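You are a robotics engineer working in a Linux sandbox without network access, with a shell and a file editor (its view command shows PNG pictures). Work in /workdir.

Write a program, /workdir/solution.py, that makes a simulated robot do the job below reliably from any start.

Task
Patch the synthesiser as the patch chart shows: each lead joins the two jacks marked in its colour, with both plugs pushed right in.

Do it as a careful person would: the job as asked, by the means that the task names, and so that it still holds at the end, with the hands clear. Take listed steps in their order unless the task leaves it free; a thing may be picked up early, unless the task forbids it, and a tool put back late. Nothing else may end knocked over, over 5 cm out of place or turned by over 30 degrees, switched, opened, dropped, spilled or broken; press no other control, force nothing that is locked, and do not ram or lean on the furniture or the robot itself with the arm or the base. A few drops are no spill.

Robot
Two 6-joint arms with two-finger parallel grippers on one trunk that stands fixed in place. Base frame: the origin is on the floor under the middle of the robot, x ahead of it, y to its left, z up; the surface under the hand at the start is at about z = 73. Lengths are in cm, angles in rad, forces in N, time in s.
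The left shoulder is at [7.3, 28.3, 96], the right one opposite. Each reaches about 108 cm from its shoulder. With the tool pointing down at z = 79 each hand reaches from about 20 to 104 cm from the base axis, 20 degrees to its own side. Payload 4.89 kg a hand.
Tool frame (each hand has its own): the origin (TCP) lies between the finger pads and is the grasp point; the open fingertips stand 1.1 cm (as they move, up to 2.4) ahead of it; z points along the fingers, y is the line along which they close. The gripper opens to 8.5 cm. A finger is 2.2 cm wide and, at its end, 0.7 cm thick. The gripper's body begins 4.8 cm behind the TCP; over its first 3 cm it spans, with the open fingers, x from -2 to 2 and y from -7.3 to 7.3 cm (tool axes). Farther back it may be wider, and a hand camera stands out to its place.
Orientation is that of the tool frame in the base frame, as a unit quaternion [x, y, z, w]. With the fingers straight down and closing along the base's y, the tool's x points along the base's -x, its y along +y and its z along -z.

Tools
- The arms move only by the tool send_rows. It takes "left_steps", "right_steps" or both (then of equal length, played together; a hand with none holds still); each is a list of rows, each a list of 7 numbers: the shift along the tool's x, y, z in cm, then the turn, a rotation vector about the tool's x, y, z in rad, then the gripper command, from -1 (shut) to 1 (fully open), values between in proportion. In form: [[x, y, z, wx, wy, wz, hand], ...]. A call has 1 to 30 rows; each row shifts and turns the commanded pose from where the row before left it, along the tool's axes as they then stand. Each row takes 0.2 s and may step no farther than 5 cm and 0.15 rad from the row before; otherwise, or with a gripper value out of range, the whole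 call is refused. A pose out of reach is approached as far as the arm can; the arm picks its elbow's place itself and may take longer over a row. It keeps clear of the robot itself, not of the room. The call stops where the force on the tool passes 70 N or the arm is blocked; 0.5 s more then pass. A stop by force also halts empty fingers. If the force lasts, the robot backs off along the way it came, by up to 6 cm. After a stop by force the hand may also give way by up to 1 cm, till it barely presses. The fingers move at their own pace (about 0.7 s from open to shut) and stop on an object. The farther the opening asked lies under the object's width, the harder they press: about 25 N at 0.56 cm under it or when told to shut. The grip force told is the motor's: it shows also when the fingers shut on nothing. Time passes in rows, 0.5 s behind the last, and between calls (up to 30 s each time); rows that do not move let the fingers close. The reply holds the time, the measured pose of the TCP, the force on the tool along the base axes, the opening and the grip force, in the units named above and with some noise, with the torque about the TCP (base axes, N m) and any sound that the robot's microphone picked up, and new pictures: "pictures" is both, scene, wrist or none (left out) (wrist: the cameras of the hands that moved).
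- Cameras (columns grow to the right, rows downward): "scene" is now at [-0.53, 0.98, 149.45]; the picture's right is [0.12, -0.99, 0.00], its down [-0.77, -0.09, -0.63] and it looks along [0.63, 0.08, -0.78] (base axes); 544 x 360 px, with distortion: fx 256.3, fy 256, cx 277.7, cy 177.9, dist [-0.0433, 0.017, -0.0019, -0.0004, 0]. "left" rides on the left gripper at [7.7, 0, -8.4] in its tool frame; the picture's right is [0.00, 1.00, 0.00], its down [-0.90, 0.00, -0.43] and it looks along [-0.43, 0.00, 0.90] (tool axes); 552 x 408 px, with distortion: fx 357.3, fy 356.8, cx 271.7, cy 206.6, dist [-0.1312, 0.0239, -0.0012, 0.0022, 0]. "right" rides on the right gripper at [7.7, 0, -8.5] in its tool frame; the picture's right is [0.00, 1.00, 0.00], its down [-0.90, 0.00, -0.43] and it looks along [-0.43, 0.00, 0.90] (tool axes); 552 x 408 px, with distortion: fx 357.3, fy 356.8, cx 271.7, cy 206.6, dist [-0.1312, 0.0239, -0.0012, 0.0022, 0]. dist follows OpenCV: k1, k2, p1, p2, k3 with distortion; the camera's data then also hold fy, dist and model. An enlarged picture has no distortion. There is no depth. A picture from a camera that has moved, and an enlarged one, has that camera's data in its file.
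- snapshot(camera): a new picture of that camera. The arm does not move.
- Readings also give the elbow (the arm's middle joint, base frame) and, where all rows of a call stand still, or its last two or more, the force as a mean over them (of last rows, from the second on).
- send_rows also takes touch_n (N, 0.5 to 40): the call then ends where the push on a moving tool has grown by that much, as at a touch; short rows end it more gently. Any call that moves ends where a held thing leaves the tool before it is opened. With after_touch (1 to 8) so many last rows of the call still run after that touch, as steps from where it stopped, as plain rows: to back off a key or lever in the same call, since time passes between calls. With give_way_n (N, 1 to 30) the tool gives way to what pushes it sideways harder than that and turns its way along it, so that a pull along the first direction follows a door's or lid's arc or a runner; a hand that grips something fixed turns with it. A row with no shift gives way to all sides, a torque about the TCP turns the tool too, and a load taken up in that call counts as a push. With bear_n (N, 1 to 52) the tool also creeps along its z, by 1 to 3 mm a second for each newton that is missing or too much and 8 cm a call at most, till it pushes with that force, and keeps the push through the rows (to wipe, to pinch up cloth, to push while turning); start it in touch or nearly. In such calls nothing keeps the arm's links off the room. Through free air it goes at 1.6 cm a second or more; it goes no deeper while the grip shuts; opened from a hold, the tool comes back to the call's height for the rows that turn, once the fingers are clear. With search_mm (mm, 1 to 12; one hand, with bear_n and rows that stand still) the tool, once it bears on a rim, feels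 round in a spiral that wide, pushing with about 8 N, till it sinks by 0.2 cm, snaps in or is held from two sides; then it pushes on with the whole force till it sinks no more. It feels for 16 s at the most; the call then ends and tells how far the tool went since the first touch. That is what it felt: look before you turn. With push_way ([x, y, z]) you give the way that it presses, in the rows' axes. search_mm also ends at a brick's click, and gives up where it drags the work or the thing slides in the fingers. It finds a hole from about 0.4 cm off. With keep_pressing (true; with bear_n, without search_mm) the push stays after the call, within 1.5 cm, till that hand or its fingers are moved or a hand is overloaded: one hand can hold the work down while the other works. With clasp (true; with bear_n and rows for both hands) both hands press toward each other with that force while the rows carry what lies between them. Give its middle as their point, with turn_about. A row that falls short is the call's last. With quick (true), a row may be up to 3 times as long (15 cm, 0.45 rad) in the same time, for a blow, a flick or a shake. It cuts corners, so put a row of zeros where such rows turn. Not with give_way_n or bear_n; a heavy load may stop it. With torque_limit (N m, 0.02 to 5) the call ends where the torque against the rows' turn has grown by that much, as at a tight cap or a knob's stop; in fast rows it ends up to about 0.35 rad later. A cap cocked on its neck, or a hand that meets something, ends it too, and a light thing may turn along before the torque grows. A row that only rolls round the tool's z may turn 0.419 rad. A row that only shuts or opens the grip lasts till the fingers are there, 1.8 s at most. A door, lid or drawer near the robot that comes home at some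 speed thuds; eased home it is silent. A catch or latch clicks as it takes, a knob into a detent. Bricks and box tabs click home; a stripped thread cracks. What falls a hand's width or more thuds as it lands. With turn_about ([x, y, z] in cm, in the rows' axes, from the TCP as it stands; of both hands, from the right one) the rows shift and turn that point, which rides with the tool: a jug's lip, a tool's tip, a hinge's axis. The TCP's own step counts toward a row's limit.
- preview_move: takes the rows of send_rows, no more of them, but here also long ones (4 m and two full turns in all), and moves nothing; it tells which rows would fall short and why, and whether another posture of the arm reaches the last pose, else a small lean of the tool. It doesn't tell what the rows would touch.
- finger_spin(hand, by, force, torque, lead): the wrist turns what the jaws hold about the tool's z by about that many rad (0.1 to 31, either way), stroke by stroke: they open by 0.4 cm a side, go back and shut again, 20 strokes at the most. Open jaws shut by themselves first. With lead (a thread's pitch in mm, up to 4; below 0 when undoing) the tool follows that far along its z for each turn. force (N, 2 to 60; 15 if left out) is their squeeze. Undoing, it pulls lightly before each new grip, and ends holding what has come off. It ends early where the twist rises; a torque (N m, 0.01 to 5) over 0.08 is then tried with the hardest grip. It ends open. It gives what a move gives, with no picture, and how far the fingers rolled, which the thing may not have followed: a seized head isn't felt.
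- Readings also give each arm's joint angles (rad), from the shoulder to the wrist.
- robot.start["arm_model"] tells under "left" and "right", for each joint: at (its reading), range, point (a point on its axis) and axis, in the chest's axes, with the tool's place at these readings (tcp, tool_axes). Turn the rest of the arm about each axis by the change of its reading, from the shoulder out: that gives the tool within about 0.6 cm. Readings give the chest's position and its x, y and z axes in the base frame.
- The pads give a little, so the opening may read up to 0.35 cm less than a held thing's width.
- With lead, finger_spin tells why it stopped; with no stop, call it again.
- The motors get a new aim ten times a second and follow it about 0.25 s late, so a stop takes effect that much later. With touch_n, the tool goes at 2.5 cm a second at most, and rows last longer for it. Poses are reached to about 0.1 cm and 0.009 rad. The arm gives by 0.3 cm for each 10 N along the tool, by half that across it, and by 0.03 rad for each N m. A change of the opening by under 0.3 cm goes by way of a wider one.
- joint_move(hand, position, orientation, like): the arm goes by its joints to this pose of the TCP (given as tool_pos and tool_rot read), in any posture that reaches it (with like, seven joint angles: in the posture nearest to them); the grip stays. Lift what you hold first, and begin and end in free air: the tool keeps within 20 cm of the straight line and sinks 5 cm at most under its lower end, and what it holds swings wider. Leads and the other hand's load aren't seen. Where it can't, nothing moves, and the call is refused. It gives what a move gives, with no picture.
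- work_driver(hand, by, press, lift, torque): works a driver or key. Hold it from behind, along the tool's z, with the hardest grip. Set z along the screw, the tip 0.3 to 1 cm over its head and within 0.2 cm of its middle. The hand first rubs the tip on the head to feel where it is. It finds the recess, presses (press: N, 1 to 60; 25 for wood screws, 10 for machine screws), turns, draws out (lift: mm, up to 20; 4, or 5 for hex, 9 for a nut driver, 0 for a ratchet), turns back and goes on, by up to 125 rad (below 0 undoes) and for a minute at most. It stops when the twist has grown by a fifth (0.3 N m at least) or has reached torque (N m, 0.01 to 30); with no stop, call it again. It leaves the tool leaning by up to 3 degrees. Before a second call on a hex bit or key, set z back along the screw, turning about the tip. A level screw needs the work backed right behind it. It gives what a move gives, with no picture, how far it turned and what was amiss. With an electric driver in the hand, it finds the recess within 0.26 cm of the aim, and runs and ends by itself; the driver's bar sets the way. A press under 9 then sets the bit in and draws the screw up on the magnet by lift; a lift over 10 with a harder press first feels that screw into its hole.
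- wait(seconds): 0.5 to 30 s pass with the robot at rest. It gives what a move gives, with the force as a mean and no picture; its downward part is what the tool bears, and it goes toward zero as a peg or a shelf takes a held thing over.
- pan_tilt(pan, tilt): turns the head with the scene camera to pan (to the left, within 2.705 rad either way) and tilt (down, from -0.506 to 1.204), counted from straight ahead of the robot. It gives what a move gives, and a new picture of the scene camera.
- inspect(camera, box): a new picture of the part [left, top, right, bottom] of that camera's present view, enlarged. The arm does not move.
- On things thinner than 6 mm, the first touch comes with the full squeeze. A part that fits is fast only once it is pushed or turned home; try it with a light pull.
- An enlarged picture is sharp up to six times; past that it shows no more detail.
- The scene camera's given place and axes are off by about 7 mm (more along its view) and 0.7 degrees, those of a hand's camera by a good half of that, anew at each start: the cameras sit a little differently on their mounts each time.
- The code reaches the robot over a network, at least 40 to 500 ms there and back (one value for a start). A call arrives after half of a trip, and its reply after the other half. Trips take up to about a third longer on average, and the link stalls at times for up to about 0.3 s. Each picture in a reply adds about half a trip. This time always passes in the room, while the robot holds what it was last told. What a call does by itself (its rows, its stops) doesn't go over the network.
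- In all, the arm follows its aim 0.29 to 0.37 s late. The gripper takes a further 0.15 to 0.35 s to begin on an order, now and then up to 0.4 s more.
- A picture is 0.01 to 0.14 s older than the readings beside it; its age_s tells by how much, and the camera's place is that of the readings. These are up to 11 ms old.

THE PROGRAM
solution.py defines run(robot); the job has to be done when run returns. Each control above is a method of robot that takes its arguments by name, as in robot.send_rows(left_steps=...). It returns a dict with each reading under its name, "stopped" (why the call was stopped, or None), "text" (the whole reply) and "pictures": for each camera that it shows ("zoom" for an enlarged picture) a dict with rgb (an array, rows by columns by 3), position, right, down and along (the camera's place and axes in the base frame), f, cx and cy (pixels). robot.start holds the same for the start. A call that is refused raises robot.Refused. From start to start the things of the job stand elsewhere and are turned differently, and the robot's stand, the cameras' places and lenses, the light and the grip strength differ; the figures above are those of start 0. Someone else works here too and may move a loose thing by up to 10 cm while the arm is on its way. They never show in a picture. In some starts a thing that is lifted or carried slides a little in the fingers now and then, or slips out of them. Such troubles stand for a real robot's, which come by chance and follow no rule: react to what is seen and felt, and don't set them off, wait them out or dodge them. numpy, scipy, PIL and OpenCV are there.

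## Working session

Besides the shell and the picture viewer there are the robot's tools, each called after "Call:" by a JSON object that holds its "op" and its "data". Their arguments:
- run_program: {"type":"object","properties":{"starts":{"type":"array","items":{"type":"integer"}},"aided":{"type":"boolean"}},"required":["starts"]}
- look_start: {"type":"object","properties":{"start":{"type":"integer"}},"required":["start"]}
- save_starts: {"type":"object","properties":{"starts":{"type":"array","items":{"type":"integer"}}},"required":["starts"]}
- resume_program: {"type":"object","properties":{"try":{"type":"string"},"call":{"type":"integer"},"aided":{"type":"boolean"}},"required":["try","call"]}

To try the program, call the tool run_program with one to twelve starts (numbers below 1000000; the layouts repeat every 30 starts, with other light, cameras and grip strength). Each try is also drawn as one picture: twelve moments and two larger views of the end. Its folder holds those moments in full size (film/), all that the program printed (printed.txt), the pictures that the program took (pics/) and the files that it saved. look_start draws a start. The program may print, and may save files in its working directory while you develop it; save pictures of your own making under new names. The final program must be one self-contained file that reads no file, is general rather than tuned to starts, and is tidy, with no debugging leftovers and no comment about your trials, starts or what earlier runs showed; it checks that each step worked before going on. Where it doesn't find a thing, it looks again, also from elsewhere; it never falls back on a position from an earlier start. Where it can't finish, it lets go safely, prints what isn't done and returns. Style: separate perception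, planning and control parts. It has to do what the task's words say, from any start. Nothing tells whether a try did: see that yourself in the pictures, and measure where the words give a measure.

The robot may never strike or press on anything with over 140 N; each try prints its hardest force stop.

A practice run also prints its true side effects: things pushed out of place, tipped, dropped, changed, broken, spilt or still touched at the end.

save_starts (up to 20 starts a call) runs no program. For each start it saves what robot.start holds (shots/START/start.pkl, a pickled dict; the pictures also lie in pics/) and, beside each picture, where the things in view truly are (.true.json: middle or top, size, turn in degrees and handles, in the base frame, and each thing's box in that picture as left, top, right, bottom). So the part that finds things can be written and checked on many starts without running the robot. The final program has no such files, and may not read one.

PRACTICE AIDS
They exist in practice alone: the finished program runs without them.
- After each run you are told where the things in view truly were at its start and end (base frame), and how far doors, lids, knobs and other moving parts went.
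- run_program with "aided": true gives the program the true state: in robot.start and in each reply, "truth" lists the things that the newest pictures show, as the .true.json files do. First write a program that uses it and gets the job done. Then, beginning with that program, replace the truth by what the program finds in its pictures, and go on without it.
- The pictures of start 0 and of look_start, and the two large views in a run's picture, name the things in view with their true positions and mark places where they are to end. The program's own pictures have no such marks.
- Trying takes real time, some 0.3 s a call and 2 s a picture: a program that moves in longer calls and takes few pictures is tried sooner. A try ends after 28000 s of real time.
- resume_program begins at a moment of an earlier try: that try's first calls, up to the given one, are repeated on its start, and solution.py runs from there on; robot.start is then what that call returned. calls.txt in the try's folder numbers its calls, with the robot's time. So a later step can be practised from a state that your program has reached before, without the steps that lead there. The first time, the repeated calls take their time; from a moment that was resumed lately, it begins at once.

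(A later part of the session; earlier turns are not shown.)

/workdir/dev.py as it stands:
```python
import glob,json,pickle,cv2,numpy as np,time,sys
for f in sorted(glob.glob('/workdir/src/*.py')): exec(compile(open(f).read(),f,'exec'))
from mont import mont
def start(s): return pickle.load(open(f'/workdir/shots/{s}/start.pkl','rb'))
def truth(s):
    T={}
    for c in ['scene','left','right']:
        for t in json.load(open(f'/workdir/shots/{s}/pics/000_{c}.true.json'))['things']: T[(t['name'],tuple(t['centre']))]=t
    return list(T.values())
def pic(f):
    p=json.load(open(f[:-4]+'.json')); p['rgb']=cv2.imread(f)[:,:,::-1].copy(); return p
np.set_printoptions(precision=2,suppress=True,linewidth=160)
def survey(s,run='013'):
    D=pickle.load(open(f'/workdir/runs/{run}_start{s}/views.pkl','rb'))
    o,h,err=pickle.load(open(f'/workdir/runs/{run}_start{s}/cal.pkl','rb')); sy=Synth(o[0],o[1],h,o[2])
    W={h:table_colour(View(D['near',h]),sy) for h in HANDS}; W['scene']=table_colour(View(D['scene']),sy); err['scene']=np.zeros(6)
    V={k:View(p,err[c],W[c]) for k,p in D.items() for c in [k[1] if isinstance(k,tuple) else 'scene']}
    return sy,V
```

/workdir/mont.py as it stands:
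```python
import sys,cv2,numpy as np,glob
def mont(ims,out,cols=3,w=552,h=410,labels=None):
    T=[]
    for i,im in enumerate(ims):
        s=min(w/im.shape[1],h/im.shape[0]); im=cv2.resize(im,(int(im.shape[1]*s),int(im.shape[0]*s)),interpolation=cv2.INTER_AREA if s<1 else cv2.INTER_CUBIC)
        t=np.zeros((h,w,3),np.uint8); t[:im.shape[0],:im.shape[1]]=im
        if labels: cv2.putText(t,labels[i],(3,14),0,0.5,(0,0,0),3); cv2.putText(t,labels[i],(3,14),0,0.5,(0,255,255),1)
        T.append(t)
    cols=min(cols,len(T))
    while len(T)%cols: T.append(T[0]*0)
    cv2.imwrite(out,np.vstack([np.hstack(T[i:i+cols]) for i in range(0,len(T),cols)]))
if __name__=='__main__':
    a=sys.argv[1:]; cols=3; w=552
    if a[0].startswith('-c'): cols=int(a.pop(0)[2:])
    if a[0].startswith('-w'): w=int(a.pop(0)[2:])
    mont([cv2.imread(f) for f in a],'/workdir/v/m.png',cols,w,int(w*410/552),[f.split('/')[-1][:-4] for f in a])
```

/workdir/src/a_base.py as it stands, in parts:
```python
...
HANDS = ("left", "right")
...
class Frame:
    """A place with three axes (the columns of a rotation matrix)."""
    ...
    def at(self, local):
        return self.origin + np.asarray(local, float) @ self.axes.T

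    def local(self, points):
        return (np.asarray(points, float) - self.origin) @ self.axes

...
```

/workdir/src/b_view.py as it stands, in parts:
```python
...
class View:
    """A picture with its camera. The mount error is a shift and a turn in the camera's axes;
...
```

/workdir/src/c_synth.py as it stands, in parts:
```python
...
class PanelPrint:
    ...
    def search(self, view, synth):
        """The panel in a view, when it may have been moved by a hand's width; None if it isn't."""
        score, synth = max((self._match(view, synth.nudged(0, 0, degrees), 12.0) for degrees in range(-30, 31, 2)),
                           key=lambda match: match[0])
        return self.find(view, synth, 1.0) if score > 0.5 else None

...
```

View /workdir/runs/015_start0/film.png

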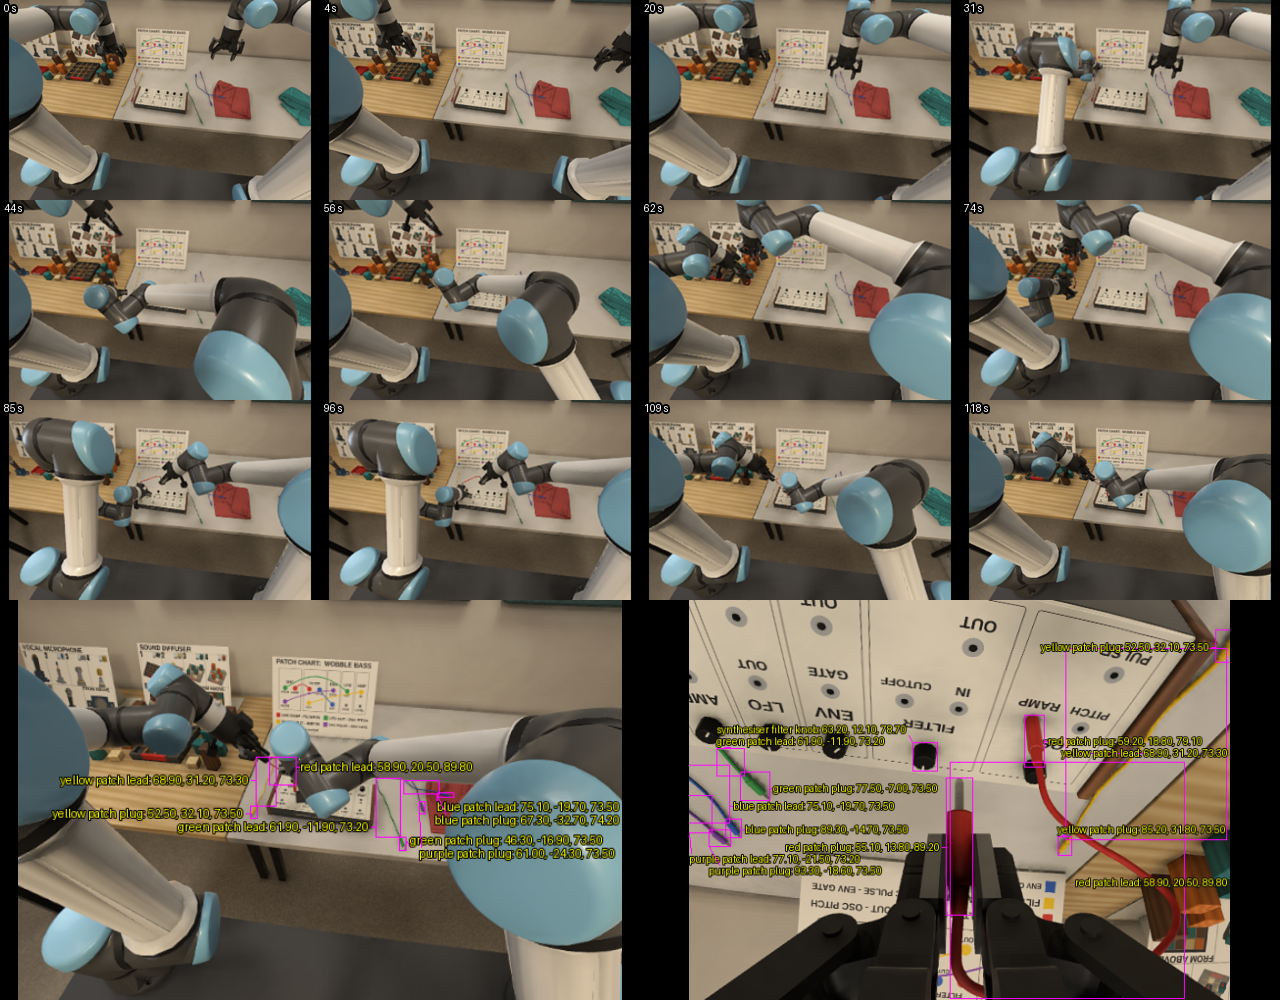

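```bash
cd /workdir && ls runs/015_start0/pics | tr '\n' ' '; echo; cat runs/015_start0/calls.txt | sed -n '48,58p' | cut -c1-200; grep -n -A6 'stopped in row' -m1 runs/015_start0/calls.txt | cut -c1-600 | head -3; cut -c1-200 runs/015_start11/trace.txt | sed -n '16,200p' | grep -v 'inspect\|snapshot\|wait wait\|> track'
```

```text
000_left.json 000_left.png 000_right.json 000_right.png 000_scene.json 000_scene.png 002_scene.json 002_scene.png 003_scene.json 003_scene.png 004_zoom.json 004_zoom.png 006_left.json 006_left.png 007_right.json 007_right.png 010_left.json 010_left.png 011_right.json 011_right.png 013_left.json 013_left.png 014_right.json 014_right.png 017_left.json 017_left.png 020_zoom.json 020_zoom.png 029_right.json 029_right.png 030_zoom.json 030_zoom.png 033_zoom.json 033_zoom.png 035_zoom.json 035_zoom.png 037_zoom.json 037_zoom.png 040_zoom.json 040_zoom.png 049_left.json 049_left.png 050_zoom.json 050_zoom.png 053_zoom.json 053_zoom.png 055_zoom.json 055_zoom.png 060_left.json 060_left.png 063_zoom.json 063_zoom.png 064_zoom.json 064_zoom.png 070_zoom.json 070_zoom.png 071_zoom.json 071_zoom.png 078_zoom.json 078_zoom.png 083_right.json 083_right.png 085_zoom.json 085_zoom.png 086_zoom.json 086_zoom.png 092_zoom.json 092_zoom.png 093_zoom.json 093_zoom.png 
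48 78.8 s send_rows
49 79.0 s snapshot
50 81.5 s send_rows
51 81.6 s inspect
52 81.9 s inspect
53 83.6 s send_rows
54 84.7 s send_rows
55 86.5 s send_rows
56 87.7 s send_rows
57 87.9 s inspect
58 88.1 s inspect
[ 13   15.1] > pick_up red
[ 14   20.1]    stand_by 12 L [55.68, 29.43, 105.57] F[0.3, 0.7, 0.7] g8.5 R [59.36, -12.42, 105.38] F[-0.6, -0.8, -0.2] g8.51 
[ 15   20.1] < track 0.03 [64.17  9.09 77.97] 5.09
[ 15   20.1] fit lying_plugs 1 red [84.79 24.94 73.48] [1.   0.05 0.  ] moved [-0.32 -0.03 -0.  ] ag 0.992 err [ 0.09  0.09 -0.02] tilt 90.1/90
[ 15   20.1] fit lying_plugs 1 red [49.84 23.05 73.48] [-1.   -0.07  0.  ] moved [ 0.11 -0.01  0.  ] ag 0.996 err [ 0.03  0.13 -0.02] tilt 90.0/90
[ 15   20.1] grasp red right left 3.2 [-15.16 -12.17  -2.33] z [ 0.42  0.03 -0.91] 2.4 -0.77
[ 16   26.3]    pick_up 16 L [66.94, 34.43, 99.89] F[-0.9, 0.1, 0.6] g2.39 R [48.49, 22.96, 80.24] F[0.2, 0.3, 0.0] g2.44 
[ 17   26.3] fit resting_plug 1 red [49.85 23.06 73.48] [-1.   -0.07  0.01] moved [ 0.33  0.01 -0.02] ag 0.971 err [ 0.05  0.14 -0.03] tilt 90.6/90
[ 18   28.6]    pick_up 4 R [50.88, 23.24, 76.98] F[0.0, 0.1, -0.3] g2.44 
[ 19   30.7]    pick_up 6 R [50.8, 23.15, 75.64] F[-0.4, -0.1, 0.8] g2.44 
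[ 20   32.5]    pick_up 1 R [50.8, 23.15, 75.64] F[0.3, 0.3, 0.8] g0.98 
[ 20   32.5] > draw_out
[ 21   33.6]    draw_out 1 R [50.68, 23.09, 75.88] F[3.2, 0.6, -0.6] g0.98 
[ 22   35.7]    draw_out 6 L [66.48, 25.95, 87.3] F[-0.5, -0.3, -0.1] g2.38 
[ 23   35.7] < track 0.05 [64.16  9.14 77.97] 5.09
[ 24   38.3]    draw_out 4 L [66.03, 25.95, 81.41] F[-0.2, -0.1, -0.7] g2.38 
[ 25   40.5]    draw_out 6 L [66.05, 26.04, 80.4] F[0.0, -0.4, 0.9] g2.39 stopped in row 6 (left hand): the force on the tool changed by as much as was asked; the commanded pose now lies on the row's 
[ 26   42.0]    draw_out 1 L [66.07, 25.75, 80.43] F[0.7, -7.8, 2.0] g1.19 
[ 27   44.5]    draw_out 8 L [66.12, 25.28, 82.77] F[-1.3, -7.6, -14.0] g1.19 
[ 28   51.5]    draw_out 30 R [49.91, 19.15, 90.31] F[0.7, 0.5, 0.1] g0.98 
[ 29   58.4]    draw_out 30 R [49.16, 15.19, 104.67] F[-0.2, -0.5, -0.4] g0.98 
[ 30   62.7]    draw_out 17 R [48.51, 12.85, 112.87] F[-0.3, 0.2, 0.3] g0.98 
[ 31   64.6]    draw_out 5 L [66.12, 25.8, 81.43] F[-0.8, -3.6, -13.9] g1.19 
[ 32   66.9]    draw_out 7 L [66.27, 25.99, 80.47] F[-1.8, -2.2, -6.8] g1.19 
[ 33   69.3]    draw_out 1 L [66.27, 25.99, 80.49] F[0.3, 0.1, 0.2] g2.31 
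[ 34   71.4]    draw_out 6 L [66.7, 34.53, 99.87] F[0.8, 0.2, 0.6] g2.31 
[ 34   71.4] > take_loose_plug red left
[ 35   75.1]    take_loose_plug 14 R [57.91, -20.5, 120.42] F[0.1, -0.5, 0.0] g0.98 
[ 36   79.0]    take_loose_plug 15 L [50.34, -12.21, 95.68] F[0.6, 0.2, -0.3] g5.94 
[ 38   79.0] fit watch_till_still 1 red [ 62.21 -13.77  88.48] [-0.03  0.   -1.  ] moved [-0.28  0.08  0.11] ag 0.999 err [ 0.25  0.02 -0.12] tilt 2.0/1
[ 39   81.9]    take_loose_plug 4 L [56.84, -9.21, 91.88] F[0.1, -0.2, -0.1] g5.98 
[ 40   81.9] fit watch_till_still 1 red [ 62.3  -14.13  88.47] [ 0.03 -0.06 -1.  ] moved [ 0.65 -0.61 -0.09] ag 0.999 err [ 0.27 -0.06 -0.13] tilt 3.9/2
[ 40   81.9] fit take_loose_plug 2 red [ 61.83 -13.71  88.57] [-0.03 -0.   -1.  ] moved [-0.    0.01  0.04] ag 0.996 err [-0.14  0.29 -0.03] tilt 1.7/2
[ 41   84.6]    take_loose_plug 4 L [60.84, -12.85, 91.46] F[0.1, -0.3, -0.7] g5.96 
[ 42   86.5]    take_loose_plug 1 L [60.84, -12.85, 91.46] F[0.3, 0.3, -0.1] g0.95 
[ 42   86.5] < take_loose_plug in hand d [ 0.05  0.04 -0.21] ang [0.04 0.24] spot off [-0.43  1.41 -0.11]
[ 42   86.5] > let_hang right
[ 43   90.6]    let_hang 16 L [56.63, -10.4, 114.83] F[0.0, -0.1, -0.9] g0.95 R [58.6, -19.48, 101.03] F[-0.4, 0.3, 0.3] g0.98 
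[ 44   92.5]    let_hang 1 R [58.61, -19.49, 101.02] F[-0.6, -0.5, 0.2] g6.0 
[ 45   93.8]    let_hang 2 R [54.18, -24.77, 101.2] F[-0.7, -0.8, 0.6] g6.0 
[ 45   93.8] > take_loose_plug red right
[ 46   96.1]    take_loose_plug 7 R [51.11, -19.93, 95.71] F[0.0, -0.1, -0.1] g6.0 
[ 48   96.1] fit watch_till_still 1 red [ 61.26 -16.93  90.1 ] [-0.1  -0.07 -0.99] moved [-0.1  -0.05  0.12] ag 1.000 err [ 0.18  0.15 -0.01] tilt 7.2/12
[ 49   99.0]    take_loose_plug 4 R [56.65, -22.35, 93.19] F[0.2, -0.7, 0.3] g6.0 
[ 50   99.0] fit watch_till_still 1 red [ 61.43 -16.52  90.06] [-0.06  0.03 -1.  ] moved [ 0.53  0.78 -0.12] ag 0.999 err [ 0.3   0.45 -0.04] tilt 3.9/12
[ 50   99.0] fit take_loose_plug 2 red [ 61.03 -17.01  90.14] [-0.16 -0.1  -0.98] moved [0.01 0.   0.  ] ag 0.997 err [0.01 0.09 0.02] tilt 11.0/12
[ 51  101.8]    take_loose_plug 5 R [60.81, -17.69, 93.33] F[-0.2, 0.0, -0.1] g6.0 
[ 52  103.7]    take_loose_plug 1 R [60.81, -17.7, 93.32] F[-0.5, 0.3, 0.2] g1.0 
[ 52  103.7] < take_loose_plug in hand d [-0.07  0.08 -0.07] ang [0.4  0.09] spot off [-1.05 -1.77  1.45]
[ 52  103.7] > plug_in red left OSC RAMP
[ 53  107.4]    plug_in 14 L [56.84, 19.11, 89.57] F[0.3, 0.4, 0.2] g0.95 R [59.7, 6.42, 97.66] F[-0.2, -0.6, -0.9] g1.0 
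[ 54  107.4] < track 0.29 [64.21  9.39 77.97] 4.63
[ 55  110.2]    plug_in 4 L [62.35, 18.67, 84.11] F[0.0, 0.2, 0.0] g0.95 
[ 55  110.2] > measure red left OSC RAMP
[ 57  110.2] fit measure 2 red [63.92 18.63 81.21] [-0.07  0.03 -1.  ] moved [ 0.27 -0.01 -0.05] ag 0.986 err [-0.01  0.09  0.01] tilt 4.2/4
[ 57  110.2] < measure in hand d [ 0.23  0.09 -0.16] ang [-4.11  1.75] hole [-0.   -0.01]
[ 58  112.5]    plug_in 2 L [61.95, 18.85, 83.04] F[-0.3, 0.0, -0.4] g0.95 
[ 59  113.6]    plug_in 1 L [61.93, 18.85, 82.43] F[0.1, 0.6, 0.3] g0.95 
[ 60  115.5]    plug_in 4 L [61.9, 18.84, 81.83] F[2.0, 0.0, 2.7] g0.95 
[ 60  115.5] > push_home red left
[ 61  118.0]    push_home 8 L [61.9, 18.83, 80.79] F[-0.5, -0.4, 9.6] g0.95 
[ 62  118.0] fit push_home 1 red [63.67 18.73 77.92] [ 0.01  0.01 -1.  ] moved [ 0.01  0.05 -0.05] ag 0.923 err [-0.04  0.12 -0.08] tilt 0.6/2
[ 63  120.9]    leave_plug 1 L [61.89, 18.82, 80.79] F[0.1, -0.6, -0.1] g1.7 
[ 64  123.4]    leave_plug 8 L [51.92, 19.96, 87.43] F[1.2, -0.9, -0.2] g1.7 
[ 64  123.4] > plug_in red right FILTER IN
[ 65  126.7]    plug_in 11 L [58.54, 24.82, 97.57] F[-0.7, -0.2, -0.4] g1.7 R [57.88, 12.26, 89.65] F[0.4, 0.4, 0.7] g0.97 
[ 66  126.7] < track 0.05 [64.24  9.36 77.97] 4.56
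[ 67  129.5]    plug_in 4 R [62.84, 13.44, 84.51] F[0.5, 0.3, 0.1] g0.97 
[ 67  129.5] > measure red right FILTER IN
[ 69  129.5] fit measure 2 red [63.92 13.81 81.52] [ 0.08  0.03 -1.  ] moved [-0.2  -0.04  0.01] ag 0.775 err [-0.16  0.08  0.01] tilt 4.8/4
[ 70  131.8]    measure 2 R [57.4, 12.14, 90.11] F[0.0, 0.0, -0.1] g0.97 
[ 70  131.8] > recover the plug has slid in the fingers
[ 71  133.0] > pull_out red left OSC RAMP
[ 71  133.0] > recover not yet
[ 72  134.2] > pull_out red left OSC RAMP
[ 72  134.2] > recover not yet
[ 73  135.5] > put_down
```

```bash
cd /workdir && P=runs/015_start0/pics; python3 mont.py -c4 -w400 $P/063_zoom.png $P/064_zoom.png $P/070_zoom.png $P/071_zoom.png $P/085_zoom.png $P/086_zoom.png $P/092_zoom.png $P/093_zoom.png; ls runs/015_start11/pics | tail -6; grep -a 'stopped in row' runs/015_start0/trace.txt | head -1 | cut -c100-900
```

```text
084_right.json
084_right.png
087_zoom.json
087_zoom.png
088_zoom.json
088_zoom.png
d): the force on the tool changed by as much as was asked; the commanded pose now lies on the row's line, as far along as the tool got
```

View /workdir/v/m.png

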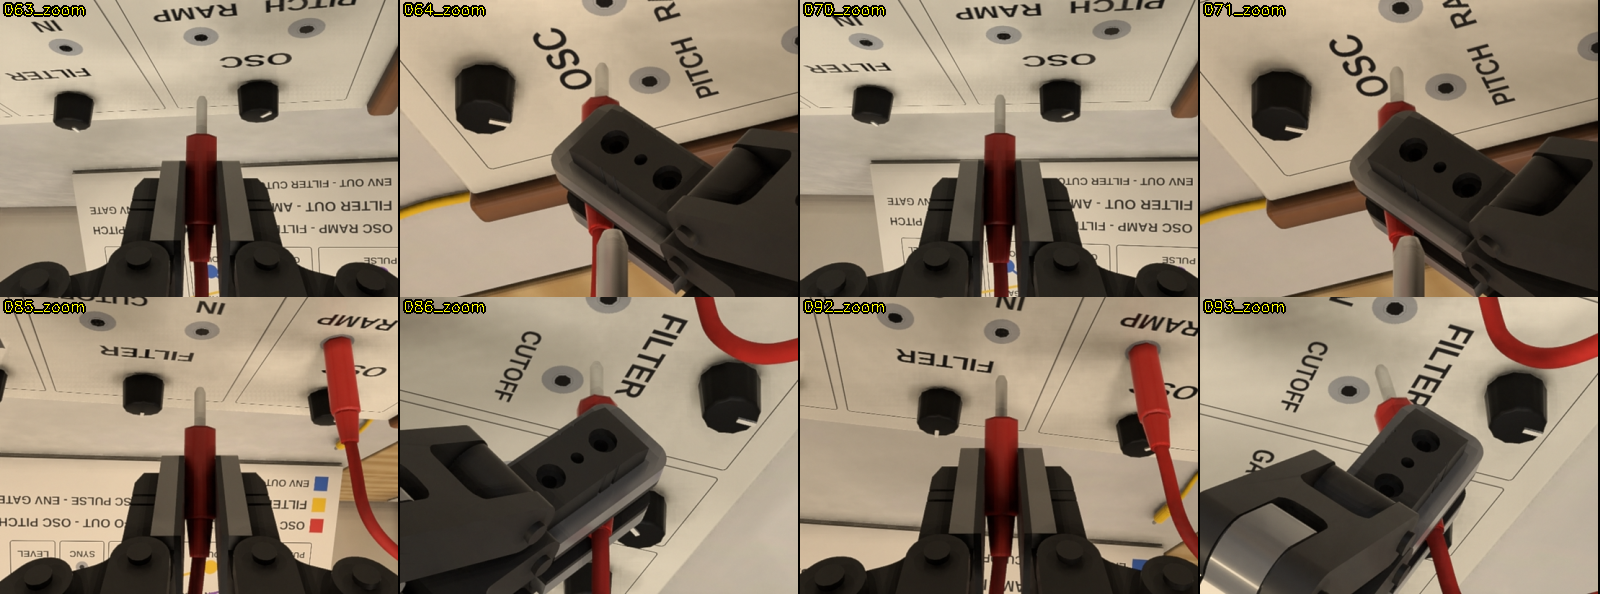

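```bash
cd /workdir && cut -c1-175 runs/015_start18/trace.txt | sed -n '16,400p' | grep -v 'inspect\|snapshot\|wait wait\|> track\|> measure\|watch_till' | awk 'NR>30' | head -130
```

```text
[ 39   72.6] < take_loose_plug in hand d [ 0.05 -0.08 -0.19] ang [-0.01 -0.06] spot off [-1.66  1.56  0.87]
[ 39   72.6] > plug_in red left OSC RAMP
[ 40   75.8]    plug_in 11 L [56.75, 23.63, 89.8] F[0.1, 0.7, -0.8] g0.99 R [57.95, 10.8, 97.79] F[-0.2, 1.0, 0.0] g0.99 
[ 41   75.8] < track 0.09 [62.63 13.03 77.99] -2.09
[ 42   78.8]    plug_in 4 L [61.9, 22.83, 84.14] F[-0.5, 0.0, 0.6] g0.99 
[ 44   78.8] fit measure 2 red [63.31 22.68 81.09] [ 0.1  -0.01 -1.  ] moved [-0.05  0.23 -0.17] ag 0.963 err [-0.1   0.19 -0.01] tilt 5.6/1
[ 44   78.8] < measure in hand d [ 0.08  0.15 -0.02] ang [5.49 0.77] hole [-0.02 -0.  ]
[ 45   81.5]    plug_in 1 L [61.97, 22.44, 83.56] F[0.3, -0.1, 0.8] g0.99 
[ 46   83.0]    plug_in 2 L [62.08, 22.44, 82.85] F[-1.0, -0.1, -0.3] g0.99 
[ 47   84.8]    plug_in 4 L [62.13, 22.44, 82.37] F[-0.8, 0.1, 0.7] g0.99 stopped in row 4 (left hand): the force on the tool changed by as much as was asked; the commanded po
[ 48   86.2]    plug_in 2 L [62.16, 22.44, 84.62] F[0.4, 0.6, -0.2] g0.99 
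[ 50   86.2] fit measure 2 red [63.34 22.32 81.44] [ 0.06  0.   -1.  ] moved [-0.   -0.   -0.01] ag 0.966 err [-0.03  0.12  0.04] tilt 3.7/2
[ 50   86.2] < measure in hand d [ 0.16  0.17 -0.03] ang [9.2  1.77] hole [-0.02 -0.01]
[ 51   89.3]    plug_in 2 L [62.1, 22.45, 83.56] F[0.5, 0.7, -0.6] g0.99 
[ 52   90.7]    plug_in 2 L [62.08, 22.48, 83.01] F[0.6, -1.0, -0.4] g0.99 
[ 53   92.7]    plug_in 5 L [62.28, 22.48, 82.2] F[3.1, -0.4, 2.8] g0.99 
[ 53   92.7] > push_home red left
[ 54   95.3]    push_home 8 L [62.25, 22.48, 81.24] F[-1.7, 1.5, 12.3] g0.99 
[ 55   95.3] fit push_home 1 red [63.18 22.37 78.04] [ 0.  0. -1.] moved [0.02 0.03 0.05] ag 0.983 err [-0.12  0.17  0.04] tilt 0.4/4
[ 56   98.5]    leave_plug 1 L [62.23, 22.49, 81.24] F[0.3, 0.7, 0.6] g1.68 
[ 57  101.1]    leave_plug 8 L [53.87, 24.66, 89.08] F[0.7, 0.3, -0.1] g1.68 
[ 57  101.1] > plug_in red right FILTER IN
[ 58  104.3]    plug_in 11 L [58.64, 29.01, 97.75] F[0.2, 0.1, 0.6] g1.68 R [56.49, 16.53, 89.74] F[-0.2, 0.4, -0.1] g0.99 
[ 59  104.3] < track 0.03 [62.66 13.02 77.99] -2.12
[ 60  107.5]    plug_in 4 R [61.76, 17.22, 84.51] F[-0.8, -0.4, -0.4] g0.99 
[ 62  107.5] fit measure 2 red [63.22 17.57 81.34] [-0.03  0.04 -1.  ] moved [ 0.23  0.05 -0.07] ag 0.902 err [-0.05  0.12 -0.06] tilt 3.0/1
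[ 62  107.5] < measure in hand d [0.17 0.16 0.1 ] ang [-1.33  2.74] hole [-0.04 -0.03]
[ 63  110.4]    plug_in 2 R [61.38, 17.33, 83.47] F[0.8, 1.0, 0.8] g0.99 
[ 64  111.8]    plug_in 2 R [61.36, 17.41, 82.77] F[0.1, 0.1, 0.2] g0.99 
[ 65  113.6]    plug_in 4 R [61.46, 17.35, 82.19] F[-1.8, 2.8, 2.3] g0.99 
[ 65  113.6] > push_home red right
[ 66  116.2]    push_home 8 R [61.52, 17.32, 81.13] F[-3.4, 0.6, 9.4] g0.99 
[ 67  116.2] fit push_home 1 red [63.   17.57 78.  ] [ 0. -0. -1.] moved [0.01 0.03 0.01] ag 0.968 err [ 0.    0.08 -0.  ] tilt 0.1/2
[ 68  119.2]    leave_plug 1 R [61.51, 17.31, 81.13] F[0.2, 0.3, -0.6] g1.64 
[ 69  121.7]    leave_plug 7 R [51.84, 16.44, 87.98] F[-0.4, 1.3, -0.1] g1.64 
[ 69  121.7] > pick_up green
[ 70  125.3]    stand_by 13 L [57.06, 34.39, 105.49] F[-0.3, 0.1, 0.0] g1.68 R [55.27, -7.57, 105.63] F[-0.2, -0.3, 0.2] g1.64 
[ 71  125.3] < track 0.08 [62.73 12.97 77.99] -2.08
[ 71  125.3] fit lying_plugs 1 green [44.79  0.27 73.48] [-1.   -0.03  0.  ] moved [ 0.05 -0.09 -0.  ] ag 0.992 err [ 0.09  0.1  -0.02] tilt 90.0/90
[ 71  125.3] grasp green left right 3.2 [ 13.28 -16.41  -2.39] z [ 0.26  0.01 -0.97] 2.4 -0.96
[ 72  131.6]    pick_up 16 L [44.64, 0.27, 80.18] F[0.2, -0.3, -0.7] g2.37 R [66.88, -12.3, 100.1] F[0.0, -0.2, -0.2] g2.33 
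[ 73  131.6] fit resting_plug 1 green [44.8   0.28 73.45] [-1.   -0.04  0.02] moved [ 0.17  0.03 -0.05] ag 0.981 err [ 0.1   0.13 -0.06] tilt 90.9/90
[ 74  134.3]    pick_up 4 L [45.78, 0.25, 77.05] F[1.1, -0.3, -0.3] g2.37 
[ 75  136.6]    pick_up 6 L [46.01, 0.37, 75.64] F[0.6, -0.8, 0.0] g2.37 
[ 76  138.4]    pick_up 1 L [45.99, 0.37, 75.66] F[0.1, 0.5, 0.8] g1.01 
[ 76  138.4] > draw_out
[ 77  139.6]    draw_out 1 L [45.78, 0.34, 75.93] F[0.8, -0.2, -0.5] g1.01 
[ 78  141.9]    draw_out 6 R [65.56, -3.86, 87.32] F[-0.3, 0.1, 0.7] g2.33 
[ 79  141.9] < track 0.04 [62.76 13.01 77.99] -2.08
[ 80  144.8]    draw_out 4 R [65.67, -3.62, 81.33] F[-0.1, 0.0, -0.1] g2.33 
[ 81  147.2]    draw_out 6 R [65.66, -3.64, 80.41] F[0.2, 0.5, 1.0] g2.33 stopped in row 6 (right hand): the force on the tool changed by as much as was asked; the commanded p
[ 82  149.1]    draw_out 1 R [65.62, -3.9, 80.43] F[-1.6, -7.4, 1.7] g1.19 
[ 83  151.7]    draw_out 8 R [65.67, -2.98, 82.84] F[0.6, -9.3, -10.2] g1.19 
[ 84  158.7]    draw_out 30 L [46.57, 3.59, 90.43] F[-0.4, -0.5, 0.6] g1.01 
[ 85  165.7]    draw_out 30 L [47.24, 6.91, 104.87] F[0.4, -0.1, -2.7] g1.01 
[ 86  167.9]    draw_out 17 L [47.45, 7.42, 106.67] F[2.0, -0.8, -7.5] g1.01 stopped in row 7 (left hand): the force on the tool changed by as much as was asked; the commanded
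[ 87  169.9]    draw_out 5 R [65.67, -3.46, 81.25] F[-2.5, 2.6, -3.4] g1.19 
[ 88  172.2]    draw_out 6 R [65.75, -3.61, 80.63] F[-2.6, 2.0, 7.3] g1.19 
[ 89  174.2]    draw_out 1 R [65.77, -3.6, 80.63] F[0.0, 0.0, -0.2] g2.35 
[ 90  176.4]    draw_out 6 R [66.74, -12.29, 99.67] F[0.9, 0.1, -0.4] g2.39 
[ 90  176.4] > recover the lead is caught
[ 91  177.8] > take_loose_plug green right
[ 92  181.8]    take_loose_plug 15 L [54.42, 42.88, 119.83] F[0.1, -0.2, -1.0] g1.01 
[ 93  185.8]    take_loose_plug 15 R [47.45, 33.66, 95.93] F[0.9, 0.2, -0.6] g6.01 
[ 98  192.9]    take_loose_plug 4 R [54.13, 36.86, 85.96] F[0.2, -0.1, 0.1] g6.01 
[ 99  192.9] fit take_loose_plug 2 green [56.95 40.   84.71] [ 0.3  -0.23 -0.93] moved [0.09 0.1  0.04] ag 0.965 err [0.02 0.05 0.03] tilt 22.1/22
[100  196.3]    take_loose_plug 5 R [55.15, 39.53, 87.48] F[0.3, 1.0, -0.1] g6.01 
[101  198.3]    take_loose_plug 1 R [55.15, 39.53, 87.5] F[-0.1, 0.0, 0.3] g1.01 
[101  198.3] < take_loose_plug in hand d [ 0.13  0.22 -0.05] ang [ 0.09 -0.06] spot off [-2.98  3.17 -4.08]
[101  198.3] > let_hang left
[102  203.2]    let_hang 19 L [55.61, 41.13, 101.2] F[1.5, 0.4, -0.1] g1.01 R [54.01, 31.88, 114.86] F[0.6, -0.9, -0.1] g1.01 
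[103  205.5]    let_hang 1 L [55.6, 41.13, 101.23] F[-0.3, 0.0, -0.2] g6.03 
[104  206.8]    let_hang 2 L [50.89, 46.3, 101.16] F[0.2, 1.2, 0.1] g6.03 
[104  206.8] > take_loose_plug green left
[105  209.3]    take_loose_plug 7 L [47.99, 41.58, 95.84] F[-0.7, 0.2, 0.1] g6.03 
[108  212.8]    take_loose_plug 4 L [56.44, 39.57, 91.63] F[-0.1, 0.2, 1.2] g6.03 
[109  212.8] fit take_loose_plug 2 green [61.02 35.11 89.  ] [ 0.43  0.23 -0.87] moved [ 0.01 -0.01  0.05] ag 0.967 err [ 0.15  0.05 -0.04] tilt 29.3/28
[110  216.1]    take_loose_plug 6 L [59.03, 35.54, 91.34] F[0.0, -0.4, 0.2] g6.03 
[111  218.3]    take_loose_plug 1 L [59.02, 35.52, 91.34] F[0.3, -0.7, -0.2] g1.01 
[111  218.3] < take_loose_plug in hand d [-0.   -0.13 -0.26] ang [-0.21 -0.08] spot off [ 0.92 -2.32  0.14]
[111  218.3] > plug_in green left OSC PITCH
[112  221.4]    plug_in 10 L [56.88, 27.11, 89.37] F[0.0, 0.7, -0.6] g1.01 R [58.39, 14.25, 97.67] F[-0.1, -0.8, -0.8] g1.01 
[113  221.4] < track 0.32 [62.63 13.32 77.99] -2.14
[114  224.4]    plug_in 4 L [61.91, 26.38, 84.31] F[1.4, -0.3, -0.6] g1.01 
[116  224.4] fit measure 2 green [63.44 26.28 81.58] [ 0.02  0.09 -1.  ] moved [0.23 0.18 0.07] ag 0.982 err [ 0.02  0.07 -0.03] tilt 5.6/3
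[116  224.4] < measure in hand d [ 0.19  0.23 -0.33] ang [0.   5.82] hole [-0.05 -0.04]
[117  227.4]    plug_in 2 L [61.86, 26.4, 83.17] F[0.1, -0.1, -0.4] g1.01 
[118  228.9]    plug_in 2 L [61.84, 26.5, 82.36] F[0.3, 0.3, 0.3] g1.01 
[119  230.9]    plug_in 4 L [61.81, 26.5, 82.06] F[0.9, 0.3, 0.3] g1.01 stopped in row 4 (left hand): the force on the tool changed by as much as was asked; the commanded pose
[120  232.3]    plug_in 2 L [61.86, 26.33, 84.08] F[0.1, -0.2, -0.7] g1.01 
[122  232.3] fit measure 2 green [63.23 25.97 81.37] [-0.03  0.02 -1.  ] moved [-0.06 -0.03  0.04] ag 0.985 err [-0.03  0.15 -0.03] tilt 2.2/7
[122  232.3] < measure in hand d [ 0.11  0.2  -0.38] ang [-1.57  6.78] hole [-0.02 -0.07]
[123  235.4]    plug_in 2 L [61.78, 26.49, 83.06] F[-0.6, -0.2, 0.3] g1.01 
[124  236.8]    plug_in 2 L [61.83, 26.39, 82.36] F[0.2, 0.2, -0.3] g1.01 
[125  238.9]    plug_in 5 L [61.8, 26.53, 82.0] F[-1.1, 0.7, 1.8] g1.01 stopped in row 5 (left hand): the force on the tool changed by as much as was asked; the commanded pose
[126  240.3]    plug_in 2 L [61.83, 26.29, 83.94] F[-0.4, 0.5, 0.7] g1.01 
[128  240.3] fit measure 2 green [63.25 25.94 81.21] [-0.02  0.01 -1.  ] moved [ 0.01  0.06 -0.06] ag 0.976 err [-0.03  0.12  0.01] tilt 1.1/8
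[128  240.3] < measure in hand d [ 0.09  0.28 -0.33] ang [-2.02  7.25] hole [-0.06 -0.11]
[129  243.2]    plug_in 1 L [61.9, 26.57, 83.09] F[-0.3, 0.1, -0.4] g1.01 
[130  244.6]    plug_in 2 L [61.93, 26.43, 82.32] F[-0.2, -1.3, 0.9] g1.01 
[131  246.6]    plug_in 4 L [61.91, 26.47, 82.0] F[-0.4, 1.1, 0.1] g1.01 stopped in row 4 (left hand): the force on the tool changed by as much as was asked; the commanded pos
[132  248.0]    plug_in 2 L [61.69, 26.42, 84.11] F[-0.2, 0.1, 0.4] g1.01 
[134  248.0] fit measure 2 green [63.13 26.   81.45] [-0.02 -0.02 -1.  ] moved [ 0.01 -0.    0.05] ag 0.980 err [-0.05  0.13 -0.05] tilt 1.6/8
[134  248.0] < measure in hand d [ 0.1   0.24 -0.38] ang [-2.42  5.75] hole [-0.03 -0.04]
[135  251.0]    plug_in 2 L [61.69, 26.35, 82.96] F[-0.3, -0.6, -0.8] g1.01 
[136  252.4]    plug_in 2 L [61.69, 26.36, 82.31] F[-1.2, 0.8, 0.2] g1.01 
[137  254.2]    plug_in 4 L [61.67, 26.4, 82.01] F[0.7, 0.3, 0.8] g1.01 stopped in row 4 (left hand): the force on the tool changed by as much as was asked; the commanded pose
[137  254.2] > recover the pin does not enter OSC PITCH
[138  255.7] > plug_in green left OSC PITCH
[139  258.3]    plug_in 8 L [56.43, 27.96, 88.88] F[-0.3, -0.3, -0.1] g1.01 R [58.22, 14.69, 97.65] F[-0.5, -0.4, -0.5] g1.01 
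[140  258.3] < track 0.02 [62.65 13.35 77.99] -2.13
[141  261.5]    plug_in 4 L [61.94, 26.43, 84.07] F[0.2, 0.4, 0.2] g1.01 
[143  261.5] fit measure 2 green [63.43 26.12 81.41] [ 0.01  0.01 -1.  ] moved [-0.02  0.01 -0.02] ag 0.979 err [0.02 0.1  0.01] tilt 1.0/6
[143  261.5] < measure in hand d [ 0.09  0.26 -0.36] ang [-1.81  6.36] hole [-0.01 -0.09]
[144  264.5]    plug_in 2 L [61.87, 26.55, 83.0] F[-0.1, -0.3, -1.0] g1.01 
[145  265.9]    plug_in 2 L [61.68, 26.29, 82.45] F[0.1, -0.7, -0.1] g1.01 
[146  267.9]    plug_in 5 L [61.79, 26.42, 82.01] F[-0.9, 0.2, 1.3] g1.01 stopped in row 5 (left hand): the force on the tool changed by as much as was asked; the commanded po
[147  269.3]    plug_in 2 L [61.8, 26.29, 84.04] F[0.8, -0.7, -0.8] g1.01 
[149  269.3] fit measure 2 green [63.25 25.93 81.37] [-0.    0.01 -1.  ] moved [ 0.   -0.03  0.01] ag 0.979 err [-0.05  0.12 -0.03] tilt 0.4/7
[149  269.3] < measure in hand d [ 0.1   0.23 -0.37] ang [-1.8   6.45] hole [ 0.   -0.05]
[150  272.3]    plug_in 2 L [61.9, 26.44, 82.82] F[-0.5, 0.6, 0.9] g1.01 
[151  273.5]    plug_in 1 L [61.67, 26.36, 82.41] F[-0.7, -0.1, -1.2] g1.01 
[152  275.9]    plug_in 5 L [61.92, 26.54, 81.9] F[0.8, 0.7, 0.4] g1.01 stopped in row 5 (left hand): the force on the tool changed by as much as was asked; the commanded pose
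[153  277.3]    plug_in 2 L [61.84, 26.43, 84.05] F[-1.0, 0.4, -0.4] g1.01 
[155  277.3] fit measure 2 green [63.27 26.03 81.37] [-0. -0. -1.] moved [-0.02 -0.01 -0.01] ag 0.983 err [-0.03  0.14 -0.03] tilt 0.2/7
[155  277.3] < measure in hand d [ 0.08  0.22 -0.36] ang [-1.7   6.45] hole [-0.01 -0.06]
[156  280.4]    plug_in 2 L [61.93, 26.41, 83.06] F[0.3, 0.3, -0.9] g1.01 
[157  281.8]    plug_in 2 L [62.03, 26.42, 82.3] F[-0.6, 0.7, 0.6] g1.01 
[158  283.7]    plug_in 4 L [61.96, 26.54, 81.92] F[0.5, 1.1, 2.0] g1.01 stopped in row 4 (left hand): the force on the tool changed by as much as was asked; the commanded pos
[159  285.1]    plug_in 2 L [61.87, 26.29, 83.93] F[-0.2, -0.5, -0.3] g1.01 
```

```bash
cd /workdir && P=runs/015_start18/pics; ls $P | grep zoom.png | tr '\n' ' '; Z=($(ls $P/*zoom.png | tail -16)); python3 mont.py -c4 -w400 ${Z[0]} ${Z[1]} ${Z[2]} ${Z[3]} ${Z[14]} ${Z[15]} runs/015_start11/pics/087_zoom.png runs/015_start11/pics/088_zoom.png
```

```text
004_zoom.png 021_zoom.png 031_zoom.png 034_zoom.png 044_zoom.png 047_zoom.png 055_zoom.png 056_zoom.png 062_zoom.png 063_zoom.png 069_zoom.png 077_zoom.png 078_zoom.png 084_zoom.png 092_zoom.png 120_zoom.png 122_zoom.png 124_zoom.png 134_zoom.png 136_zoom.png 143_zoom.png 144_zoom.png 149_zoom.png 150_zoom.png 156_zoom.png 157_zoom.png 163_zoom.png 164_zoom.png 173_zoom.png 174_zoom.png 179_zoom.png 180_zoom.png 186_zoom.png 187_zoom.png 192_zoom.png 193_zoom.png 
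```

View /workdir/v/m.png

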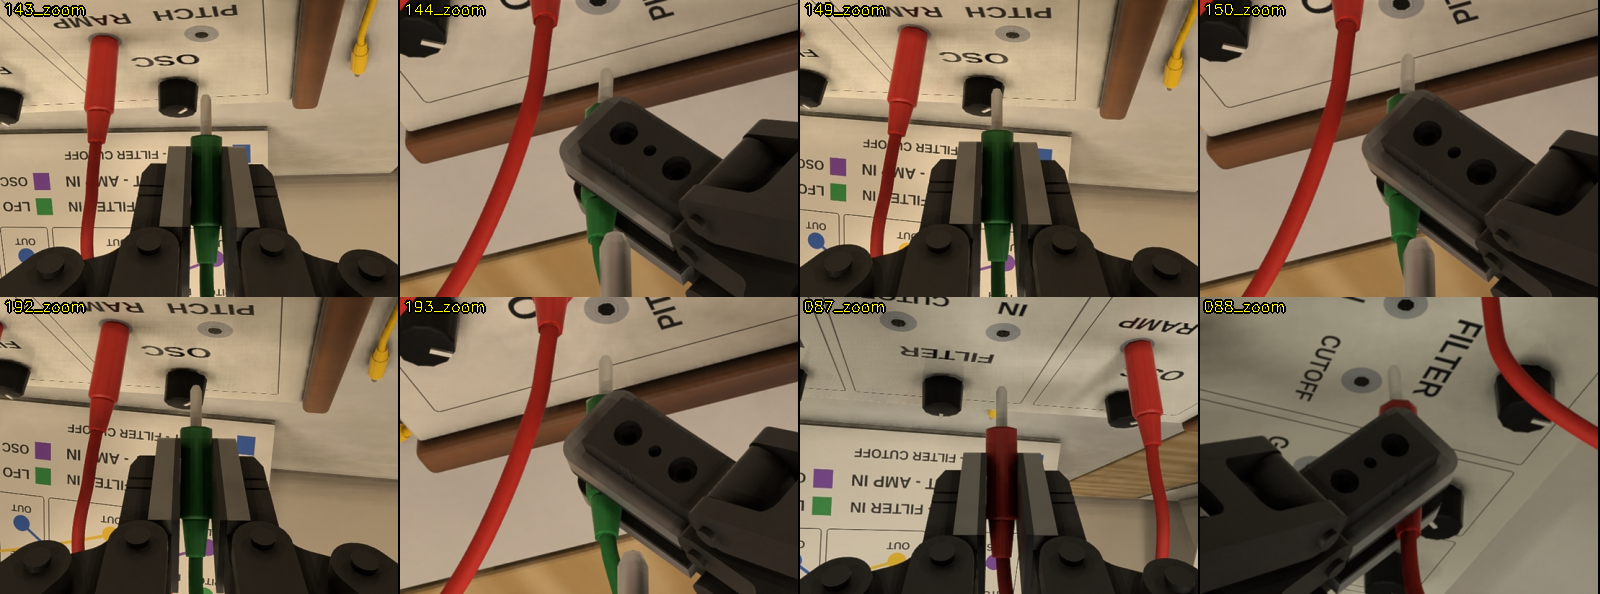

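View /workdir/runs/015_start18/film.png

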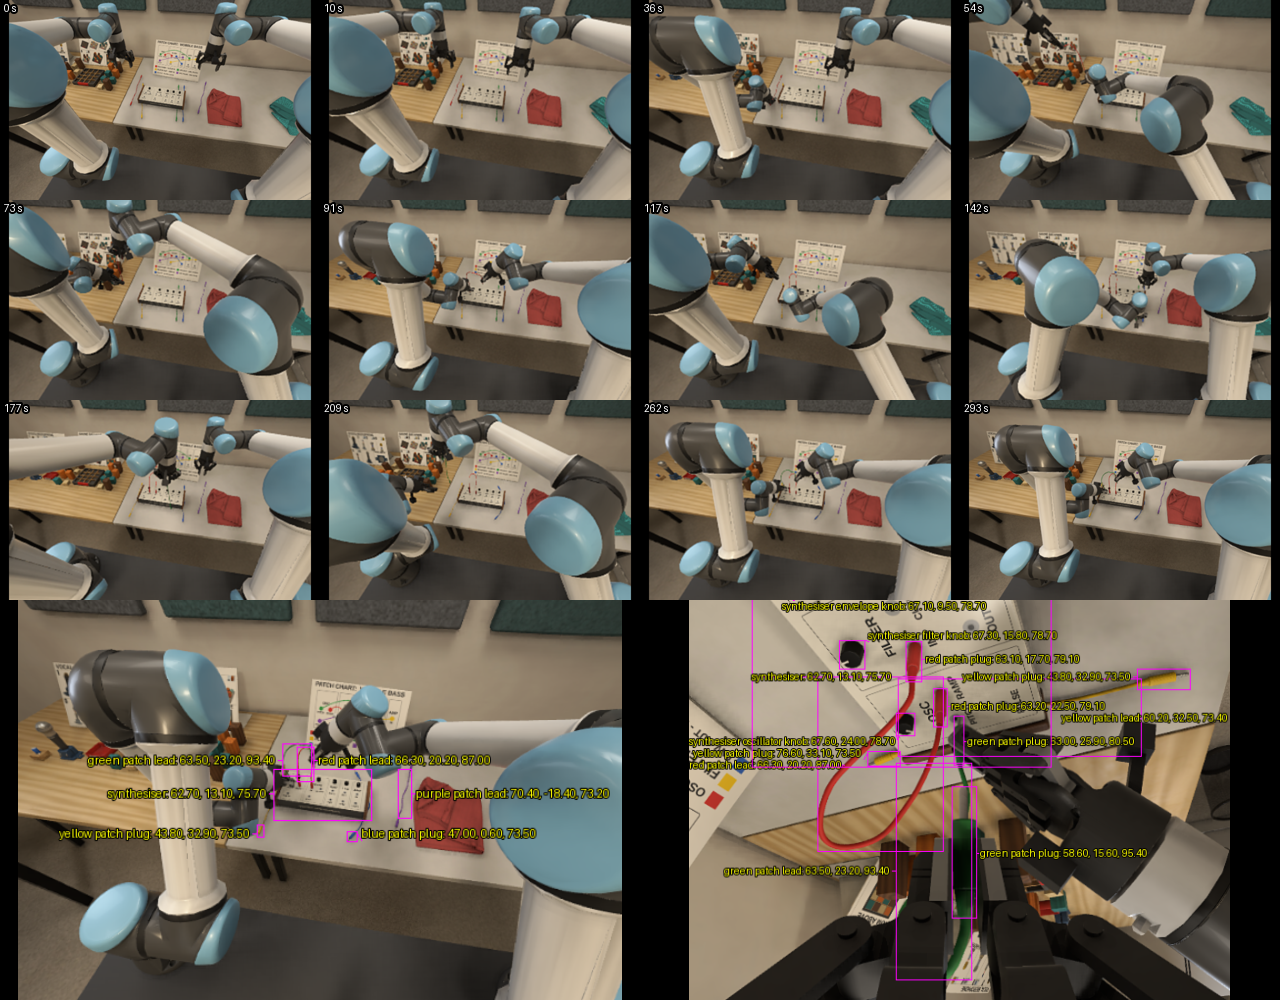

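```bash
cd /workdir && cat runs/015_start18/pics/055_zoom.json; echo; cat runs/015_start18/pics/053_left.json 2>/dev/null | head -c 600; ls runs/015_start18/ runs/015_start18/pics | grep -v json | head -40 | tr '\n' ' '
cat > t10.py <<'E'
from dev import *
import re
for s in (0,11,18):
    R=f'runs/015_start{s}'
    st=start(s)
    mount={}
    for h in HANDS:
        v=View(st['pictures'][h]); T=Frame(st[h+'_tool_pos'],Rotation.from_quat(st[h+'_tool_rot']).as_matrix())
        mount[h]=Frame(v.camera.local(T.origin),v.camera.axes.T@T.axes)
    pics=[f for f in sorted(glob.glob(R+'/pics/*.png')) if '/000_' not in f]
    last={};k=0;out=[]
    for l in open(R+'/trace.txt'):
        for m in re.finditer(r' ([LR]) \[([^\]]*)\] F',l): last['left' if m[1]=='L' else 'right']=(np.array(eval(m[2])),l.split()[2:4] if l[1]!=' ' else l.split()[3:5])
        m=re.search(r"(snapshot|inspect) \{'camera': '(\w+)'",l)
        if m:
            f=pics[k];k+=1
            if m[2] in last:
                p=pic(f); v=View(p); d=v.camera.at(mount[m[2]].origin)-last[m[2]][0]
                out.append(f"{f.split('/')[-1][:3]} {m[2][0]} {last[m[2]][1][0][:8]} {d} age {p.get('age_s')}")
    print(s); print('\n'.join(out[:22]))
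E
python3 t10.py
```

```text
{"position": [50.75, 25.25, 84.6], "right": [0.2135, 0.977, 0.0001], "down": [0.3259, -0.0713, 0.9427], "along": [0.921, -0.2012, -0.3336], "f": 626.3, "cx": 277.5, "cy": 139.1, "age_s": 0.033}
runs/015_start18/: calls.txt film film.png pics printed.txt solution.py trace.txt  runs/015_start18/pics: 000_left.png 000_right.png 000_scene.png 002_scene.png 003_scene.png 004_zoom.png 006_left.png 008_right.png 010_left.png 011_right.png 014_left.png 015_right.png 018_left.png 021_zoom.png 030_right.png 031_zoom.png 034_zoom.png 043_left.png 044_zoom.png 047_zoom.png 052_left.png 055_zoom.png 056_zoom.png 062_zoom.png 063_zoom.png 069_zoom.png 075_right.png 077_zoom.png 078_zoom.png 084_zoom.png 0
006 l survey [ 0.   -0.03 -0.01] age 0.026
007 r survey [ 0.   -0.08 -0.  ] age 0.039
010 l survey [-0.05  0.   -0.06] age 0.038
011 r survey [-0.06 -0.03  0.04] age 0.027
013 l survey [ 0.01  0.05 -0.  ] age 0.049
014 r survey [-0.05 -0.    0.03] age 0.041
017 l stand_by [-0.04 -0.02  0.03] age 0.028
020 l pick_up [-0.05 -0.02  0.  ] age 0.043
029 r take_loo [-0.07 -0.01  0.  ] age 0.026
030 r take_loo [-0.07 -0.01  0.  ] age 0.045
033 r take_loo [-0.07 -0.01  0.01] age 0.028
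035 r take_loo [-0.07 -0.01  0.01] age 0.047
037 r take_loo [-0.07 -0.01  0.  ] age 0.027
040 r take_loo [-0.03 -0.04  0.02] age 0.047
049 l take_loo [-0.05  0.05 -0.  ] age 0.024
050 l take_loo [-0.05  0.05 -0.  ] age 0.03
053 l take_loo [-0.05  0.05 -0.  ] age 0.043
055 l take_loo [-0.    0.04 -0.01] age 0.036
060 l plug_in [-0.06  0.06 -0.  ] age 0.027
063 l plug_in [-0.11  0.01 -0.06] age 0.03
064 r plug_in [-0.05 -0.02 -0.02] age 0.053
070 l plug_in [-0.05  0.03 -0.02] age 0.037
11
006 l survey [-0.01  0.01 -0.04] age 0.042
007 r survey [-0.03 -0.01 -0.01] age 0.036
010 l survey [-0.08 -0.03 -0.05] age 0.025
011 r survey [ 0.02 -0.05 -0.09] age 0.03
013 l survey [-0.04  0.04 -0.03] age 0.041
014 r survey [ 0.07 -0.03 -0.04] age 0.046
017 l stand_by [-0.01  0.05 -0.  ] age 0.019
020 r pick_up [ 0.04 -0.04 -0.1 ] age 0.036
027 l draw_out [-0.03  0.03 -0.05] age 0.026
048 l take_loo [-0.04  0.03 -0.02] age 0.048
049 l take_loo [-0.03  0.03 -0.01] age 0.045
051 l take_loo [-0.05  0.05 -0.06] age 0.043
061 r take_loo [ 0.01 -0.05 -0.04] age 0.043
062 r take_loo [ 0.01 -0.05 -0.03] age 0.047
064 r take_loo [ 0.07 -0.05 -0.06] age 0.046
070 l plug_in [-0.07  0.02 -0.05] age 0.036
072 l plug_in [-0.05 -0.01 -0.02] age 0.028
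073 r plug_in [ 0.11  0.02 -0.01] age 0.046
079 l push_hom [-0.04  0.02 -0.06] age 0.045
084 r plug_in [-0.02 -0.06 -0.04] age 0.044
087 r plug_in [ 0.01 -0.07 -0.03] age 0.036
088 l plug_in [-0.08  0.07 -0.04] age 0.022
18
006 l survey [-0.03  0.05 -0.01] age 0.038
008 r survey [ 0.04 -0.05 -0.03] age 0.019
010 l survey [-0.03  0.08 -0.04] age 0.023
011 r survey [ 0.01 -0.03 -0.06] age 0.021
014 l survey [-0.01  0.02 -0.05] age 0.028
015 r survey [ 0.06 -0.    0.02] age 0.023
018 l stand_by [ 0.01  0.03 -0.03] age 0.043
021 l pick_up [-0.02  0.06  0.03] age 0.024
030 r take_loo [ 0.03 -0.06 -0.01] age 0.02
031 r take_loo [ 0.03 -0.05 -0.01] age 0.034
034 r take_loo [ 0.1  -0.02 -0.03] age 0.033
043 l take_loo [-0.04  0.05 -0.03] age 0.029
044 l take_loo [-0.04  0.05 -0.03] age 0.015
047 l take_loo [-0.05  0.1  -0.06] age 0.03
052 l plug_in [-0.03  0.03 -0.03] age 0.038
055 l plug_in [-0.02  0.02 -0.04] age 0.033
056 r plug_in [ 0.15 -0.01 -0.06] age 0.025
062 l plug_in [-0.06  0.03 -0.02] age 0.032
063 r plug_in [ 0.14  0.01 -0.06] age 0.024
069 l push_hom [-0.04  0.03 -0.01] age 0.024
075 r plug_in [ 0.04 -0.02 -0.08] age 0.045
077 r plug_in [-0.01 -0.02 -0.03] age 0.026
```

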